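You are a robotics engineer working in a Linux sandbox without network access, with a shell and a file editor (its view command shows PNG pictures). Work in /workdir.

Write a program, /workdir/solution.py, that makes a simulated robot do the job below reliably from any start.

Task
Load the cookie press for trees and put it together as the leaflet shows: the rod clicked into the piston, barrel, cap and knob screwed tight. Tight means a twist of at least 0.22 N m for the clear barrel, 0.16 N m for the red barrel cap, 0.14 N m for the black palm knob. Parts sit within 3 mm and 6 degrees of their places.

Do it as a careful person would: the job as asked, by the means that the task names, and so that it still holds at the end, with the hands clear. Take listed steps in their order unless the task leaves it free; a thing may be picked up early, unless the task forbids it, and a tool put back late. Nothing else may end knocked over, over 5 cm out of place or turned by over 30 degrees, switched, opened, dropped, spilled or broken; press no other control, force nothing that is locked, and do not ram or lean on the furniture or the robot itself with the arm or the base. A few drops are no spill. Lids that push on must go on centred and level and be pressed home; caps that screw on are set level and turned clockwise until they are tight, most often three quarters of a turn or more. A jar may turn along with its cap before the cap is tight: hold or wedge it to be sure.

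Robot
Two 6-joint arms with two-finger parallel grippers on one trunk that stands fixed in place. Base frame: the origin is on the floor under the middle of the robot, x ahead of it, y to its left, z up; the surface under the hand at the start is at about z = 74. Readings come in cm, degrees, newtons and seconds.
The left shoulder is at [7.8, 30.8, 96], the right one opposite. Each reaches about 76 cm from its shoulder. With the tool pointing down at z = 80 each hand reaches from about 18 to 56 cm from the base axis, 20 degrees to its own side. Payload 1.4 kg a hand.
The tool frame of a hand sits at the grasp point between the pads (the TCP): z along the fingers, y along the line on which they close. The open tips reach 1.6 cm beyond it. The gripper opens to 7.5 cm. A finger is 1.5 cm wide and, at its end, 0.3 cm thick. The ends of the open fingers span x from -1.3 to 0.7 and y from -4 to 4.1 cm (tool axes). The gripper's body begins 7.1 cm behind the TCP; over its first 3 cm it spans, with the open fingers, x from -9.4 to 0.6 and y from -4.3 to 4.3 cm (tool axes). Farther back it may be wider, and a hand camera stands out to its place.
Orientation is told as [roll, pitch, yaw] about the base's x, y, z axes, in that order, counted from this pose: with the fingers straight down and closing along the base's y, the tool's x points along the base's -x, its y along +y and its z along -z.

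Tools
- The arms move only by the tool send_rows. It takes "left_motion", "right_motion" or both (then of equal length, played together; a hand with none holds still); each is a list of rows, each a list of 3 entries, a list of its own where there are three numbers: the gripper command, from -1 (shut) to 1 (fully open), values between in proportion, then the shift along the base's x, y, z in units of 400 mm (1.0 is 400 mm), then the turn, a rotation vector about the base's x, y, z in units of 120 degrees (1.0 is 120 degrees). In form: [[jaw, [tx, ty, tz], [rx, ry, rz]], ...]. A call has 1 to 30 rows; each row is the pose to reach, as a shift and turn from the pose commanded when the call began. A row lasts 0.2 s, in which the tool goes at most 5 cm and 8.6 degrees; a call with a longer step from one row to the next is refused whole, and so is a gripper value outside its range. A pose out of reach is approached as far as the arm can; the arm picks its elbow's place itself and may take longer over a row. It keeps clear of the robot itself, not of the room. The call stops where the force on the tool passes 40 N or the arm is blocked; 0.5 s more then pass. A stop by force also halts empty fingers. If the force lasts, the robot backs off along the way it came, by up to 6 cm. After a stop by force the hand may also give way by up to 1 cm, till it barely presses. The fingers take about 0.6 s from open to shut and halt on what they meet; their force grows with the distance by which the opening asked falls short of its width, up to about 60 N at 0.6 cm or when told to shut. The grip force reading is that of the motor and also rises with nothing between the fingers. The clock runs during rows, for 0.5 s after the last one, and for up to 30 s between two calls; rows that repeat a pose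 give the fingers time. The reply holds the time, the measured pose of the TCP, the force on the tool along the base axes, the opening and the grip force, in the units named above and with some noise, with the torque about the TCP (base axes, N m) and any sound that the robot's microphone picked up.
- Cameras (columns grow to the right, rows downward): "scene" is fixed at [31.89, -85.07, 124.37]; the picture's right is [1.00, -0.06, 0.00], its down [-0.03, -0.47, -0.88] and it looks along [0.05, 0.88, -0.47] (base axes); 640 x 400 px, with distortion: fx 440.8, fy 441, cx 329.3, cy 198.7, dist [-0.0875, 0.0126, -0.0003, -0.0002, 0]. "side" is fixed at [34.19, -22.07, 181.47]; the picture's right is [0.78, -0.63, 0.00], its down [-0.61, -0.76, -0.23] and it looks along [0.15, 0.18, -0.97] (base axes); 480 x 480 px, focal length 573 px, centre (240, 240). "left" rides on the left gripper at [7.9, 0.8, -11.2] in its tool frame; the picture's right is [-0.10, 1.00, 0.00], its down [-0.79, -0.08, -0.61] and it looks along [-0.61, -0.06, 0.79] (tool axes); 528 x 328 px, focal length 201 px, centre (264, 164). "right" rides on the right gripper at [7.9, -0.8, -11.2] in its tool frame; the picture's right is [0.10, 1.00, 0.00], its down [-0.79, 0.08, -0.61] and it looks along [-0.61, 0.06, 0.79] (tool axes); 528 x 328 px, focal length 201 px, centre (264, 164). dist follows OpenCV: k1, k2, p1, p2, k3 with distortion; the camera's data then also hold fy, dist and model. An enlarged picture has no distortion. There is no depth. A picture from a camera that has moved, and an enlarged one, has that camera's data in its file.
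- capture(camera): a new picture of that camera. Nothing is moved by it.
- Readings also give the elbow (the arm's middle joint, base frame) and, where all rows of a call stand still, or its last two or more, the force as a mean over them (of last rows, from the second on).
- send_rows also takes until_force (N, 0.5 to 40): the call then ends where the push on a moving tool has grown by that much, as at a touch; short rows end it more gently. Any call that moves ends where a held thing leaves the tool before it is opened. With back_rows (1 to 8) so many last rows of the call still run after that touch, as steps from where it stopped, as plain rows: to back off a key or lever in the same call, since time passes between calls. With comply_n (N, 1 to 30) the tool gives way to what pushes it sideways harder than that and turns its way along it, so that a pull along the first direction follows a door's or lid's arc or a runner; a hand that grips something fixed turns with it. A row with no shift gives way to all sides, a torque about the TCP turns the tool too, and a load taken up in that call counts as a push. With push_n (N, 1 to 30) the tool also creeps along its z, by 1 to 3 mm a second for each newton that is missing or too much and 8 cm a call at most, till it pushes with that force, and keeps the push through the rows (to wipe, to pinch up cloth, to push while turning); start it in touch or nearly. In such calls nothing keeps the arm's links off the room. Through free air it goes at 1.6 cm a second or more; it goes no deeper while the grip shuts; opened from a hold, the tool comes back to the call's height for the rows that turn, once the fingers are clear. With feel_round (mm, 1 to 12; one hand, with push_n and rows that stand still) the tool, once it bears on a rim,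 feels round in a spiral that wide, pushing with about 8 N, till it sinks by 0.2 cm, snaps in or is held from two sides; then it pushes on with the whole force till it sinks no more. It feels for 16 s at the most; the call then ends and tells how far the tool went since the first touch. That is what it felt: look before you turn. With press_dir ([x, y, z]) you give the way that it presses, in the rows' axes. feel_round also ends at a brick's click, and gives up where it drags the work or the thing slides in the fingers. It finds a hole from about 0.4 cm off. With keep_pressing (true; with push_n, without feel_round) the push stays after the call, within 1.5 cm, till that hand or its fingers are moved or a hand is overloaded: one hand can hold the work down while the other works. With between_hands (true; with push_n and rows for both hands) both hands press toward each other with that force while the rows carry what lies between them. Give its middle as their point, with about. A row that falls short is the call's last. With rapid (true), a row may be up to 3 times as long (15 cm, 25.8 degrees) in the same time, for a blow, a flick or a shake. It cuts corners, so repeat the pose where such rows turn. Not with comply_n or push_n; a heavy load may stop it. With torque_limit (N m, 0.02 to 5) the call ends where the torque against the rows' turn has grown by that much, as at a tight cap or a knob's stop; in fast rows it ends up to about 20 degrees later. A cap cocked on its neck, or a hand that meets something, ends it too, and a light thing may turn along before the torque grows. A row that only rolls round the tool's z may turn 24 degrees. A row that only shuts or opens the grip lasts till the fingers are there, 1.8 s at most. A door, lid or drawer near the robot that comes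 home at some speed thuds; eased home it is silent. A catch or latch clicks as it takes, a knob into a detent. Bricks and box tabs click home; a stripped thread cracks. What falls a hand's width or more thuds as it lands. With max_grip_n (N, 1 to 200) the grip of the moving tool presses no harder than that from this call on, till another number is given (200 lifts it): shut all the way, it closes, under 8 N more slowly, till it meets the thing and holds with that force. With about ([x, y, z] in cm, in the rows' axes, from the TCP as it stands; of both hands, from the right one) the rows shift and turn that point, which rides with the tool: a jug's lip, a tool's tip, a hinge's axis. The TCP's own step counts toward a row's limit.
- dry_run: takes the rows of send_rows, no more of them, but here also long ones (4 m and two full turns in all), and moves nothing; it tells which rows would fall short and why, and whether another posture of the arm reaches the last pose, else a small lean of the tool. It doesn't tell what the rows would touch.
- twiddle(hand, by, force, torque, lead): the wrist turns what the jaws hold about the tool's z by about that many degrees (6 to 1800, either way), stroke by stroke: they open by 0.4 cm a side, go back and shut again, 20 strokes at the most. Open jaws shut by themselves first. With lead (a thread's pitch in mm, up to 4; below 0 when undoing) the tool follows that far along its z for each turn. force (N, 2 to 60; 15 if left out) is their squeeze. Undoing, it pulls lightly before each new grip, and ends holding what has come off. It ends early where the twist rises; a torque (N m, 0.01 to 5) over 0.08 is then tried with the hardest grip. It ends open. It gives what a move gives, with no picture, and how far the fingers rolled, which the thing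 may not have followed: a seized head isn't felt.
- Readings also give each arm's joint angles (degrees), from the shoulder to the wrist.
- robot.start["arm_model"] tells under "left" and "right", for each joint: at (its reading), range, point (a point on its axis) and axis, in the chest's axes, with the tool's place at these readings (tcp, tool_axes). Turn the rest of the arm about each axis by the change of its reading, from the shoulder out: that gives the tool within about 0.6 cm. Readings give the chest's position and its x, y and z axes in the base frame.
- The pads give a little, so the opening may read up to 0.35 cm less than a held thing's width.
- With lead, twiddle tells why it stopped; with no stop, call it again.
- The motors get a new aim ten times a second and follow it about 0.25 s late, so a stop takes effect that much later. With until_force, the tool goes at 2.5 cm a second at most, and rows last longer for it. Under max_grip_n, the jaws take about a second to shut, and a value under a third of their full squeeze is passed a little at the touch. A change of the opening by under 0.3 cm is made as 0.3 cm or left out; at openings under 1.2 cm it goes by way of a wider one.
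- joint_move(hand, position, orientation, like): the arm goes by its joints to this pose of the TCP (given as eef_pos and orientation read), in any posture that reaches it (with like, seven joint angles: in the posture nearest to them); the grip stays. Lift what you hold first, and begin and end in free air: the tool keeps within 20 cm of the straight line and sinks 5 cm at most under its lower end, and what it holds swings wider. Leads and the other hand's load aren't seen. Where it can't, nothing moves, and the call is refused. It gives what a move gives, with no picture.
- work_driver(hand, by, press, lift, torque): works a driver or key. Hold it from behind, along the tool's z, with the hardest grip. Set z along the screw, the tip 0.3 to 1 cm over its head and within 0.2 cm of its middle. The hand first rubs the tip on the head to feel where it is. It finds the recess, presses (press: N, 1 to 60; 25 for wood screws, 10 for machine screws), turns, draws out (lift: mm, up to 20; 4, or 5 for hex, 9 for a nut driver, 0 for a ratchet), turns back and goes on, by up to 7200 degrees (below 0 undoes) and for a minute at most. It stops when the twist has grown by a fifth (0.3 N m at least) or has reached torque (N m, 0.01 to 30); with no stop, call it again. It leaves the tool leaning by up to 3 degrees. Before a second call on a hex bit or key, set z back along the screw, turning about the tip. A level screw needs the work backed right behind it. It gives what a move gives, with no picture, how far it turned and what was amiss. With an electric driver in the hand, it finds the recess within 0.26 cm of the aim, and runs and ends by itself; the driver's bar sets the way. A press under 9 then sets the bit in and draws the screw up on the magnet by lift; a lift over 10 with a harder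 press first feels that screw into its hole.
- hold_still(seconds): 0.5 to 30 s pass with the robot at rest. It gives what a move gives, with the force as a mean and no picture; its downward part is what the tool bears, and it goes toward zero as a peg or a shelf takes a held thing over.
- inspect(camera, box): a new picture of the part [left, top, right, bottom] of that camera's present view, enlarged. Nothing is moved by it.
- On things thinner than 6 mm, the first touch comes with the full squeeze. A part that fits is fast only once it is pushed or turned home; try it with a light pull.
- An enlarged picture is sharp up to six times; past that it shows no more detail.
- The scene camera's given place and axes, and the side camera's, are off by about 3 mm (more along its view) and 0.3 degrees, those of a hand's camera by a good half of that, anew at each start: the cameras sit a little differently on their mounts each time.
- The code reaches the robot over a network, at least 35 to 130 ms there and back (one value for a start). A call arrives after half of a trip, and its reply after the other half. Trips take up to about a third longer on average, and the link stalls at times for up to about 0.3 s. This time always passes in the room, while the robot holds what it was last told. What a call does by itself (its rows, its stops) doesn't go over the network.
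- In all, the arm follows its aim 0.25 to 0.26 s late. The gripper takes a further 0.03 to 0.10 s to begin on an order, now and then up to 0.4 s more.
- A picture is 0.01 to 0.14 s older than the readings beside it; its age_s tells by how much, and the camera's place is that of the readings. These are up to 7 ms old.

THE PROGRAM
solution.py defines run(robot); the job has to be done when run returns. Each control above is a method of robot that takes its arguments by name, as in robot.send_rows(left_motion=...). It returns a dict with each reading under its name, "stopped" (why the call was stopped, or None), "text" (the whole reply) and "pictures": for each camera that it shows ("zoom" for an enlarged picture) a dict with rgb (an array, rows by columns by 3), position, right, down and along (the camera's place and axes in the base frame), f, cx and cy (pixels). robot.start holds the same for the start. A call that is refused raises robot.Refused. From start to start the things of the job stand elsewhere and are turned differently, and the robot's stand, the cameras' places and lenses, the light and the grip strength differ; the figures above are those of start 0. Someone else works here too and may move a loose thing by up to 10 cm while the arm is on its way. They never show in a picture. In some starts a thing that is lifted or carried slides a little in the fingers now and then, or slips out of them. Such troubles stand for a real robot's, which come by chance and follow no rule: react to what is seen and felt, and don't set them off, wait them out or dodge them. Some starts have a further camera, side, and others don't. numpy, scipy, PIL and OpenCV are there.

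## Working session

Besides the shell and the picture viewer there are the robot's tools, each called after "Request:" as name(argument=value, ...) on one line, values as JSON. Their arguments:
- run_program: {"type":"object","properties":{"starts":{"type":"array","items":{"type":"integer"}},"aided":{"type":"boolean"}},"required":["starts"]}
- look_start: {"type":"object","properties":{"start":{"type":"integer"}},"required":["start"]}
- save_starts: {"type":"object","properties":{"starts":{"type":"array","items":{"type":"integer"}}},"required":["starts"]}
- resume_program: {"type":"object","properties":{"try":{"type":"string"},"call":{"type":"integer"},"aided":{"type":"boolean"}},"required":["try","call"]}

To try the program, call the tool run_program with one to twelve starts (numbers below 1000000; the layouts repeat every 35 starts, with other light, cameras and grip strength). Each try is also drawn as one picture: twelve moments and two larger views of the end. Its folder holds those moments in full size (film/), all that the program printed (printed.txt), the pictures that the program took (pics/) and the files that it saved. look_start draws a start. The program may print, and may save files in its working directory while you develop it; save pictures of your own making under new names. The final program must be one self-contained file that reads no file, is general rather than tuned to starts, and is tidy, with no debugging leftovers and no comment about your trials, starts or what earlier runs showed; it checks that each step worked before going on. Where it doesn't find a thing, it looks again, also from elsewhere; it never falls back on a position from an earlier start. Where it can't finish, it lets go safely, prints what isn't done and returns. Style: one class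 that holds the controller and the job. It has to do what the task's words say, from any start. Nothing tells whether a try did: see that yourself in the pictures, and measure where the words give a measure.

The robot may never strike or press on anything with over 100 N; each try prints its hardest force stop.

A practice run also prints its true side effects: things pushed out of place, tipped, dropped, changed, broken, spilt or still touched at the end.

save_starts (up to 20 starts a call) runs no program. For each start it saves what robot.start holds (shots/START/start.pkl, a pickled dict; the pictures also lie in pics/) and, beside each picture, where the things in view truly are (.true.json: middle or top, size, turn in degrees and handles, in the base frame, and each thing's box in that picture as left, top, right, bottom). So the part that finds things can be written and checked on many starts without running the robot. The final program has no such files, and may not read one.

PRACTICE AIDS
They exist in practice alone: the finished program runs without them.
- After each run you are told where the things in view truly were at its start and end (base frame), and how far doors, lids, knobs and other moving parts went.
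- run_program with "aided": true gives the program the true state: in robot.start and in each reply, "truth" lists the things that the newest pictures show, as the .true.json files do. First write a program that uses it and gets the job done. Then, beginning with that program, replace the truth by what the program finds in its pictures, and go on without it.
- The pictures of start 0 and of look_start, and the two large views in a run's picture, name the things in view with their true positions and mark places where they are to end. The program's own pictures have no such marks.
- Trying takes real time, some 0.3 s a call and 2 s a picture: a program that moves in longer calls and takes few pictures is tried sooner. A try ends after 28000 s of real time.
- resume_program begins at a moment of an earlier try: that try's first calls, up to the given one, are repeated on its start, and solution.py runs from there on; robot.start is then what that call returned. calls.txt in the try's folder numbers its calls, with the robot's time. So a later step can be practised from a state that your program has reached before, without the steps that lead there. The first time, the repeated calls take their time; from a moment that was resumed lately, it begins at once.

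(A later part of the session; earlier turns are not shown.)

```bash
cd /workdir; ls; wc -l src/*.py dev.py
```

```text
__pycache__
build.py
cal0.pkl
cal0.py
dev.py
dev0.py
ex.py
fit0.py
g0.py
k1.py
kin0.py
lg
mont.py
pics
press.py
prof0.py
prof1.py
prof2.py
runs
shots
solution.py
src
start0
t1.py
t2.py
v
  323 src/p1_head.py
  150 src/p2_fit.py
  137 src/p3_space.py
  277 src/p4_core.py
   75 src/p5_route.py
  150 src/p6_grasp.py
  239 src/p7_job.py
   87 dev.py
 1438 total
```

```bash
cd /workdir; cat src/p1_head.py src/p2_fit.py
```

```text
"""Loads the cookie press for trees and puts it together as its leaflet shows.

Lengths are in cm and angles in radians unless a name says otherwise. A pose is a pair (p, R).
Every part is a body of revolution, with p in the middle of its foot and R[:, 2] along its axis.
One Kalman filter holds the poses of the parts and the errors of arms and cameras. It is fed by
fitting the parts' outlines to pictures, and all motion is planned in its corrected frame.
"""
from types import SimpleNamespace as Record

import cv2
import numpy as np
from scipy import ndimage
from scipy.spatial import ConvexHull, cKDTree
from scipy.spatial.transform import Rotation

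DEG = np.pi / 180
UP = np.array([0.0, 0.0, 1.0])
TOOL_DOWN = np.diag([-1.0, 1.0, -1.0])
HANDS = ("left", "right")
TABLE_Z = 74.0
FULL_OPENING = 7.5
TIP = 1.6  # how far the fingertips reach beyond the TCP


class Trouble(Exception):
    """A step did not work out."""


# ---------------------------------------------------------------- geometry

def unit(v):
    v = np.asarray(v, float)
    return v / np.maximum(np.linalg.norm(v, axis=-1, keepdims=True), 1e-12)


def dot(a, b):
    return (a * b).sum(-1)


def wrap(angle):
    return (angle + np.pi) % (2 * np.pi) - np.pi


def turn(vector):
    return Rotation.from_rotvec(vector).as_matrix()


def turn_vector(R):
    return Rotation.from_matrix(R).as_rotvec()


def skew(v):
    return np.array([[0, -v[2], v[1]], [v[2], 0, -v[0]], [-v[1], v[0], 0]])


def swing(a, b):
    """The smallest rotation that takes direction a to direction b."""
    axis = np.cross(a, b)
    return turn(unit(axis) * np.arctan2(np.linalg.norm(axis), a @ b))


def angle_between(a, b):
    return np.arctan2(np.linalg.norm(np.cross(a, b)), a @ b)


def heading(angle):
    return np.stack([np.cos(angle), np.sin(angle), np.zeros_like(angle)], -1)


def along(axis):
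    """Some frame whose z lies along the axis."""
    z = unit(axis)
    x = unit(np.cross([0, 1, 0] if abs(z[1]) < 0.9 else [1, 0, 0], z))
    return np.stack([x, np.cross(z, x), z], 1)


def compose(a, b):
    return a[0] + a[1] @ b[0], a[1] @ b[1]


def invert(a):
    return -a[1].T @ a[0], a[1].T


def blend(a, b, share):
    return a[0] + share * (b[0] - a[0]), turn(share * turn_vector(b[1] @ a[1].T)) @ a[1]


def shifted(pose, shift):
    return pose[0] + shift, pose[1]


def turned(pose, centre, R):
    return centre + R @ (pose[0] - centre), R @ pose[1]


def lever(arm):
    """Maps the small motion (shift, turn) of a frame to that of a point at the end of the arm."""
    M = np.eye(6)
    M[:3, 3:] = -skew(arm)
    return M


def both(R):
    return np.kron(np.eye(2), R)


# ---------------------------------------------------------------- the parts

def solid(profile, rims, sides, colour, clear=False):
    """A body of revolution. The profile lists (radius, height) round its cross section; rims
    are the corners that show as circles, sides the segments that show as outlines."""
    profile = np.array(profile, float)
    radius, height = profile.max(0)
    cells = np.zeros((int(height / 0.02) + 3, int(radius / 0.02) + 3), np.uint8)
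    cv2.fillPoly(cells, [np.round(profile / 0.02 + [0, 1]).astype(np.int32)], 1)
    cells = cv2.erode(cells, np.ones((5, 5), np.uint8))
    return Record(profile=profile, rims=rims, sides=sides, colour=colour, clear=clear,
                  radius=radius, height=height, cells=cells > 0)


DISC = [(0, 0), (2.45, 0), (2.535, 0.11), (2.53, 0.3), (0, 0.3)]
SHAPES = {
    "ring": solid([(2.126, 0), (2.9, 0), (2.9, 1.2), (2.97, 1.2), (2.97, 2.6), (2.7, 2.6),
                   (2.6, 2.45), (2.6, 1.2), (2.126, 1.2)], [4, 5, 8], [], None),
    "disc": solid(DISC, [2, 3], [], "green"),
    "barrel": solid([(2.35, 0), (2.57, 0), (2.57, 10), (2.35, 10)], [1, 2], [1], None, True),
    "dough": solid([(0, 0), (1.85, 0), (2.1, 0.25), (2.1, 7.35), (1.85, 7.6), (0, 7.6)],
                   [1, 2, 3, 4], [2], "tan"),
    "piston": solid([(0, 0), (2.15, 0), (2.23, 0.14), (2.23, 0.74), (2.15, 0.8), (1, 0.8),
                     (1, 2.2), (0.75, 2.2), (0.622, 2.08), (0.622, 0.8), (0, 0.8)],
                    [2, 3, 6, 8], [2, 5], "white"),
    "rod": solid([(0, 0), (0.6, 0), (0.6, 9.85), (0.395, 9.85), (0.395, 10.9), (0.3, 11), (0, 11)],
                 [1, 2, 4], [1, 3], None),
    "cap": solid([(2.6, 0), (2.97, 0), (3, 1.2), (2.9, 1.6), (0.646, 2.1), (0.646, 1.3),
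                  (2.6, 1.3)], [1, 2, 3, 4], [1], "red"),
    "collar": solid([(0.635, 0), (1.105, 0), (1.105, 2.4), (0.75, 2.4), (0.635, 2.3)],
                    [1, 2, 4], [1], "orange"),
    "knob": solid([(0, 0), (1.174, 0), (1.993, 1.32), (2.062, 1.98), (1.797, 2.617), (0, 2.9)],
                  [1, 2, 4], [1, 2, 3], "black"),
    "star": solid(DISC, [2, 3], [], "tan"),
    "heart": solid(DISC, [2, 3], [], "pink"),
    "coaster": solid([(0, 0), (4.1, 0), (4.183, 0.2), (4.2, 0.52), (4.1, 0.7), (0, 0.7)],
                     [2, 3], [], "white"),
    "holder": solid([(0, 0), (2.5, 0), (2.5, 3), (0.75, 3), (0.75, 0.6), (0, 0.6)],
                    [1, 2], [1], "tan"),
}


def within(shape, points):
    """Which points, given in the body's frame, lie inside it."""
    row = np.clip((points[..., 2] / 0.02 + 1.5).astype(int), 0, shape.cells.shape[0] - 1)
    column = (np.hypot(points[..., 0], points[..., 1]) / 0.02 + 0.5).astype(int)
    return shape.cells[row, np.minimum(column, shape.cells.shape[1] - 1)]


def blocked(shape, points, eye):
    """Which points the body hides from the eye, all in the body's frame."""
    rays = unit(eye - points)
    middle = np.array([0, 0, shape.height / 2]) - points
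    reach = np.hypot(shape.radius, shape.height / 2)
    nearest = dot(middle, rays)
    near = np.flatnonzero((dot(middle, middle) - nearest ** 2 < reach ** 2) & (nearest > -reach))
    depth = nearest[near, None] + np.arange(-reach, reach, 0.1)
    inside = within(shape, points[near, None] + depth[..., None] * rays[near, None])
    hidden = np.zeros(len(points), bool)
    hidden[near] = (inside & (depth > 0.1)).any(1)
    return hidden


def outline(shape, eye, step):
    """Points on the edges that the body shows to the eye and their tangents, in its frame."""
    points, tangents = [], []
    for radius, height in shape.profile[shape.rims]:
        a = np.linspace(0, 2 * np.pi, max(12, int(2 * np.pi * radius / step)), endpoint=False)
        points.append(radius * heading(a) + height * UP)
        tangents.append(heading(a + np.pi / 2))
    for k in shape.sides:
        (r0, z0), (r1, z1) = shape.profile[k:k + 2]
        cosine = (r0 + (r1 - r0) * (eye[2] - z0) / (z1 - z0)) / max(np.hypot(*eye[:2]), 1e-6)
        for sign in (1, -1) if abs(cosine) < 1 else ():
            out = heading(np.arctan2(eye[1], eye[0]) + sign * np.arccos(cosine))
            start, run = r0 * out + z0 * UP, (r1 - r0) * out + (z1 - z0) * UP
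            count = max(1, int(abs(z1 - z0) / step))
            points.append(start + (np.arange(count)[:, None] + 0.5) / count * run)
            tangents.append(np.tile(unit(run), (count, 1)))
    points, tangents = np.vstack(points), np.vstack(tangents)
    seen = np.ones(len(points), bool) if shape.clear else ~blocked(shape, points, eye)
    return points[seen], tangents[seen]


# ---------------------------------------------------------------- the gripper

def slab(*sections):
    """Face planes of the convex block through the sections (z, x from, x to, y from, y to)."""
    corners = [(x, y, z) for z, x0, x1, y0, y1 in sections for x in (x0, x1) for y in (y0, y1)]
    return np.unique(ConvexHull(corners).equations.round(6), axis=0)


FINGER = slab((1.75, -0.8, 0.9, -0.12, 0.45), (-5, -9.4, 1, -0.12, 2.3), (-7.1, -9.4, 1, -0.12, 2.3))
PALM = slab((-6.8, -9.6, 0.8, -5.5, 5.5), (-10, -9.6, 0.8, -5.5, 5.5))
WRIST = slab((-10, -7.6, -1.2, -3.2, 3.2), (-28, -9, 0, -4.5, 4.5))


def pierced(block, points, eye):
    """Which lines from the points to the eye pass through the convex block."""
    start = points @ block[:, :3].T + block[:, 3]
    slope = (eye @ block[:, :3].T + block[:, 3]) - start
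    meet = -start / np.where(abs(slope) < 1e-9, 1e-9, slope)
    enter = np.where(slope < 0, meet, 0).max(1)
    leave = np.where(slope >= 0, meet, 1).min(1)
    return np.maximum(enter, 0) < np.minimum(leave, 1)


# ---------------------------------------------------------------- the arms' kinematics

def arm_geometry(model, chest):
    """Link lengths and joint limits, for joint angles as solve_joints counts them."""
    used = [0, 1, 3, 4, 5, 6]
    point, axis = np.array(model["point"])[used] + chest, np.array(model["axis"])[used]
    tcp, axes = np.array(model["tcp"]) + chest, turn(turn_vector(np.array(model["tool_axes"]).T))
    wrist = point[5] + axis[5] * ((point[4] - point[5]) @ axis[5])
    arm = Record(foot=np.r_[point[0, :2], point[1, 2]], tcp=axes.T @ (tcp - wrist),
                 shoulder=np.linalg.norm((point[1] - point[0])[:2]),
                 upper=np.linalg.norm(point[2] - point[1]),
                 fore=np.linalg.norm(point[3] - point[2]),
                 drop=np.linalg.norm(wrist - point[3]))
    angles = solve_joints(arm, tcp, axes)[0]
    sign = np.sign(dot(linkage(arm, angles).axes, axis))
    ends = (np.array(model["range"])[used] - np.array(model["at"])[used, None]) * DEG
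    arm.limits = np.sort(angles[:, None] + sign[:, None] * ends, axis=1)
    return arm


def solve_joints(arm, p, R):
    """Joint angles for one or many tool poses, and the reach that is left over."""
    z = R[..., 2]
    wrist = p - R @ arm.tcp - arm.foot
    azimuth = np.arctan2(wrist[..., 1], wrist[..., 0])
    out, hinge = heading(azimuth), heading(azimuth + np.pi / 2)
    side_axis = unit(np.cross(z, hinge))
    drop = np.cross(hinge, side_axis)
    span = wrist - arm.drop * drop - arm.shoulder * out
    length = np.linalg.norm(span, axis=-1)
    cosine = (length ** 2 - arm.upper ** 2 - arm.fore ** 2) / (2 * arm.upper * arm.fore)
    elbow = np.arccos(np.clip(cosine, -1, 1))
    shoulder = (np.arctan2(dot(span, out), span[..., 2])
                - np.arctan2(arm.fore * np.sin(elbow), arm.upper + arm.fore * np.cos(elbow)))
    pitch = wrap(np.arctan2(dot(drop, out), drop[..., 2]) - shoulder - elbow)
    side = np.arctan2(dot(z, np.cross(side_axis, drop)), dot(z, drop))
    roll = np.arctan2(dot(R[..., 1], side_axis), dot(R[..., 1], np.cross(side_axis, z)))
    return np.stack([azimuth, shoulder, elbow, pitch, side, roll], -1), arm.upper + arm.fore - length


def linkage(arm, angles):
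    """The tool pose, and each joint's axis and a point on it, for one or many sets of angles."""
    a = [angles[..., k, None] for k in range(6)]
    out, hinge = heading(angles[..., 0]), heading(angles[..., 0] + np.pi / 2)

    def link(angle):
        return np.sin(angle) * out + np.cos(angle) * UP

    foot = arm.foot + 0 * out
    shoulder = foot + arm.shoulder * out
    elbow = shoulder + arm.upper * link(a[1])
    knuckle = elbow + arm.fore * link(a[1] + a[2])
    drop = link(a[1] + a[2] + a[3])
    wrist = knuckle + arm.drop * drop
    side_axis = np.cross(drop, hinge)
    z = np.cos(a[4]) * drop + np.sin(a[4]) * np.cross(side_axis, drop)
    y = np.cos(a[5]) * np.cross(side_axis, z) + np.sin(a[5]) * side_axis
    R = np.stack([np.cross(y, z), y, z], -1)
    return Record(p=wrist + R @ arm.tcp, R=R,
                  axes=np.stack([UP + 0 * out, hinge, hinge, hinge, side_axis, z], -2),
                  points=np.stack([foot, shoulder, elbow, knuckle, wrist, wrist], -2))


def weight_torques(chain):
    """Roughly what the arm's own weight puts on each joint, in N m."""
    _, shoulder, elbow, knuckle, wrist, _ = np.moveaxis(chain.points, -2, 0)
    loads = [(1, 12, (shoulder + elbow) / 2), (2, 10, (elbow + knuckle) / 2),
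             (3, 5, wrist), (5, 8, wrist + 4.6 * chain.R[..., 2])]
    return sum(dot(np.cross(at[..., None, :] - chain.points, -UP), chain.axes)
               * (np.arange(6) <= last) * newtons / 100 for last, newtons, at in loads)


# An arm's errors: offset, sag per N m and play of each joint, then shift and turn of its foot.
PLAY = np.array([0.1, 0.1, 0.15, 0.25, 0.25, 0.3]) * DEG
ARM_SPREAD = np.r_[np.array([0.8, 0.8, 0.8, 3, 3, 3]) * DEG,
                   np.array([0, 0.05, 0.08, 0.4, 0.6, 0.1]) * DEG,
                   PLAY, [0.5] * 3, [0.25 * DEG] * 3]
ARM_TYPICAL = np.r_[np.zeros(6), np.array([0, 0.07, 0.1, 0.8, 1.3, 0]) * DEG, np.zeros(12)]


def joint_errors(arm, angles):
    torques = weight_torques(linkage(arm, angles))
    return arm.error[:6] + arm.error[6:12] * torques + arm.error[12:18], torques


def true_tool(arm, angles):
    """Where the tool truly is at these joint readings, and how the arm's errors move it."""
    errors, torques = joint_errors(arm, angles)
    chain = linkage(arm, angles + errors)
    pose = shifted(turned((chain.p, chain.R), arm.foot, turn(arm.error[21:])), arm.error[18:21])
    joints = np.vstack([np.cross(chain.axes, chain.p - chain.points).T, chain.axes.T])
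    return pose, np.hstack([joints, joints * torques, joints, lever(chain.p - arm.foot)])


def joint_readings(arm, p, R):
    """What the joints read when the tool truly is at one or many poses, and the spare reach."""
    back = turn(-arm.error[21:])
    true, spare = solve_joints(arm, (p - arm.error[18:21] - arm.foot) @ back.T + arm.foot, back @ R)
    return true - joint_errors(arm, true - joint_errors(arm, true)[0])[0], spare


GIVE = np.array([0.72, 0.79, 0.82, 6.5, 7, 5.7]) * DEG  # how far each joint yields per N m


def pressing(arm, angles, force):
    """The joint readings to ask for so that the tool, held up at these, pushes with a pure force."""
    chain = linkage(arm, angles)
    return angles + GIVE * (np.cross(chain.axes, chain.p[..., None, :] - chain.points) @ force) / 100


# ---------------------------------------------------------------- fitting outlines to pictures

def as_view(picture):
    """A picture freed of distortion, with a toned copy whose noise is alike in dark and light."""
    rgb, f = np.asarray(picture["rgb"], np.uint8), picture["f"]
    centre = np.array([picture["cx"], picture["cy"]]) - 0.5
    distortion = np.array(picture.get("dist", np.zeros(5)), float)
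    if distortion.any():
        rgb = cv2.undistort(rgb, np.array([[f, 0, centre[0]], [0, f, centre[1]], UP]), distortion)
    axes = np.stack([picture["right"], picture["down"], picture["along"]], 1)
    return Record(rgb=rgb, f=f, centre=centre, size=np.array(rgb.shape[1::-1]), bulge=distortion[0],
                  pose=(np.array(picture["position"], float), turn(turn_vector(axes))),
                  tone=cv2.GaussianBlur(16 * np.sqrt(rgb.astype(np.float32) + 8), (0, 0), 0.8))


def project(view, points):
    local = (points - view.pose[0]) @ view.pose[1]
    return view.centre + view.f * local[..., :2] / np.maximum(local[..., 2:], 0.1)


def framed(view, points, border=3):
    pixels = project(view, points)
    return ((pixels > border) & (pixels < view.size - 1 - border)).all(-1)


def nudged(pose, motion):
    return pose[0] + motion[:3], turn(motion[3:6]) @ pose[1]


def visible_outline(view, shape, pose, hidden, count):
    """About so many outline points in the body's frame, less those that can't be seen."""
    step = (2 * np.pi * shape.profile[shape.rims, 0].sum() + 2 * shape.height) / count
    points, tangents = outline(shape, (view.pose[0] - pose[0]) @ pose[1], step)
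    world = points @ pose[1].T + pose[0]
    seen = framed(view, world) & ~hidden(world)
    return Record(points=points[seen], tangents=tangents[seen], share=seen.mean())


def edge_model(view, edges, pose):
    """Pixels and normals of outline points, and their motion as the body shifts, turns, swells."""
    arms = edges.points @ pose[1].T
    local = (arms + pose[0] - view.pose[0]) @ view.pose[1]
    depth, axes = np.maximum(local[:, 2:], 0.1), view.pose[1].T
    slope = (axes[:2] - (local[:, :2] / depth)[..., None] * axes[2]) * (view.f / depth)[..., None]
    outward = unit(edges.points * [1, 1, 0]) @ pose[1].T
    direction = unit(dot(slope, (edges.tangents @ pose[1].T)[:, None]))
    return Record(pixels=view.centre + view.f * local[:, :2] / depth,
                  normals=direction[:, ::-1] * [1, -1],
                  motion=np.concatenate([slope, np.cross(arms[:, None], slope),
                                         slope @ outward[..., None]], 2))


def nearest_edges(view, pixels, normals, reach):
    """Offset along each normal to the likeliest edge, and the contrast of that edge."""
    offsets = np.arange(-reach - 1.5, reach + 1.6, 0.5)
    profile = 0
    for side in (-1.5, 0, 1.5):
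        at = (pixels + side * normals[:, ::-1] * [1, -1])[:, None] + offsets[:, None] * normals[:, None]
        profile = profile + cv2.remap(view.tone, at.astype(np.float32), None, cv2.INTER_LINEAR,
                                      borderMode=cv2.BORDER_REPLICATE) / 3
    slope = np.linalg.norm(profile[:, 2:] - profile[:, :-2], axis=2)
    before, here, after, offsets = slope[:, :-2], slope[:, 1:-1], slope[:, 2:], offsets[2:-2]
    merit = ((here >= before) & (here > after)) * np.minimum(here, 25)
    best = np.arange(len(pixels)), (merit * np.exp(-1.4 * (offsets / reach) ** 2)).argmax(1)
    bend = np.minimum(before[best] - 2 * here[best] + after[best], -1e-6)
    return offsets[best[1]] + 0.25 * np.clip((before[best] - after[best]) / bend, -1, 1), merit[best]


def edge_maps(view, blur):
    """How strongly an edge runs near each second pixel, for eight directions of its normal."""
    gx, gy = (cv2.Sobel(view.tone, cv2.CV_32F, *order) / 8 for order in ((1, 0), (0, 1)))
    xx, xy, yy = (cv2.pyrDown(dot(a, b)) for a, b in ((gx, gx), (gx, gy), (gy, gy)))
    maps = []
    for c, s in heading(np.arange(8) * np.pi / 8)[:, :2].astype(np.float32):
        strength = np.sqrt(np.clip(c * c * xx + 2 * c * s * xy + s * s * yy, 0, 64)) / 8
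        maps.append(cv2.GaussianBlur(strength, (0, 0), blur / 2) * max(1, blur / 3))
    return np.pad(maps - 0.8 * np.mean(maps, 0), ((0, 0), (1, 1), (1, 1)))


def likely_motions(view, model, prior):
    """A few distinct small motions under which the outline lies near edges of the picture."""
    root = np.linalg.cholesky(prior)
    motion = model.motion[..., :6] @ root
    spread = np.sqrt((motion ** 2).sum((1, 2)).mean())
    if spread < 1.5:
        return [np.zeros(6)]
    random = np.random.default_rng(0)
    maps = edge_maps(view, np.clip(spread / 8, 1.2, 6))
    bins = np.round(np.arctan2(*model.normals.T[::-1]) * 8 / np.pi).astype(int) % 8
    draws = 1.4 * random.standard_normal((2500, 6))
    for scatter in (0.4, 0.2, None):
        at = ((model.pixels + np.tensordot(draws, motion, (1, 2))) / 2 + 1.5).astype(int)
        at = np.clip(at, 0, np.array(maps.shape[:0:-1]) - 1)
        merit = 120 * maps[bins, at[..., 1], at[..., 0]].mean(1) - dot(draws, draws) / 2
        draws = draws[np.argsort(-merit)]
        if scatter:
            draws = np.repeat(draws[:60], 20, 0) + scatter * random.standard_normal((1200, 6))
    across, chosen = dot(motion.transpose(2, 0, 1), model.normals), []
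    while len(draws) and len(chosen) < 3:
        chosen.append(root @ draws[0])
        draws = draws[((draws - draws[0]) @ across).std(1) > 2]
    return chosen + [np.zeros(6)]


def refine(view, edges, pose, prior, motion):
    """Pulls the outline onto the nearest edges; tells how well it fits and what it measures."""
    firmness = np.diag([0.0] * 6 + [1 / 0.012 ** 2])
    stiffness = firmness + np.pad(np.linalg.inv(prior), (0, 1))
    motion = np.r_[motion, 0]
    for reach in (7, 5, 4, 3, 2.5):
        model = edge_model(view, edges, nudged(pose, motion))
        rows = dot(model.motion.transpose(2, 0, 1), model.normals).T
        start = model.pixels + model.normals * rows[:, 6:] * motion[6]
        offsets, contrast = nearest_edges(view, start, model.normals, reach)
        values = offsets + rows @ motion
        for _ in range(4):
            misses = values - rows @ motion
            weights = np.clip(contrast / 8, 0, 1) / (1 + (4 * misses / reach) ** 2) * 150 / len(rows)
            info, pull = rows.T @ (rows * weights[:, None]), rows.T @ (weights * values)
            motion = np.linalg.solve(info + stiffness, pull)
    support = np.mean(np.clip((contrast - 1.5) / 3, 0, 1) * np.exp(-(misses / 1.2) ** 2))
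    info = info + firmness
    return Record(motion=motion[:6], support=support, surprise=motion @ stiffness @ motion,
                  info=info[:6, :6] - np.outer(info[6, :6], info[6, :6]) / info[6, 6],
                  pull=pull[:6] - info[6, :6] * pull[6] / info[6, 6])


def fit_outline(view, shape, pose, prior, hidden):
    """The best fit of a body near its expected pose, or None if too little of it is in sight."""
    prior = prior + 1e-7 * np.eye(6)
    few = visible_outline(view, shape, pose, hidden, 200)
    if few.share < 0.3:
        return None
    fits = [refine(view, few, pose, prior, motion)
            for motion in likely_motions(view, edge_model(view, few, pose), prior)]
    motion = max(fits, key=lambda fit: 80 * fit.support - fit.surprise / 2).motion
    many = visible_outline(view, shape, nudged(pose, motion), hidden, 600)
    return refine(view, many, pose, prior, motion) if many.share > 0.3 else None


def as_measurement(fit, sight_line):
    """Rows, values and noise by which a fit measures the body's motion against the camera."""
    strength, directions = np.linalg.eigh(fit.info)
    root, directions = np.sqrt(strength[strength > 0.01]), directions.T[strength > 0.01]
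    rows = root[:, None] * directions
    floor = np.diag([0.01 ** 2] * 3 + [(0.25 * DEG) ** 2] * 3)
    floor[:3, :3] += np.outer(sight_line, sight_line) * 0.002 ** 2
    return rows, directions @ fit.pull / root, np.eye(len(root)) + rows @ floor @ rows.T
```

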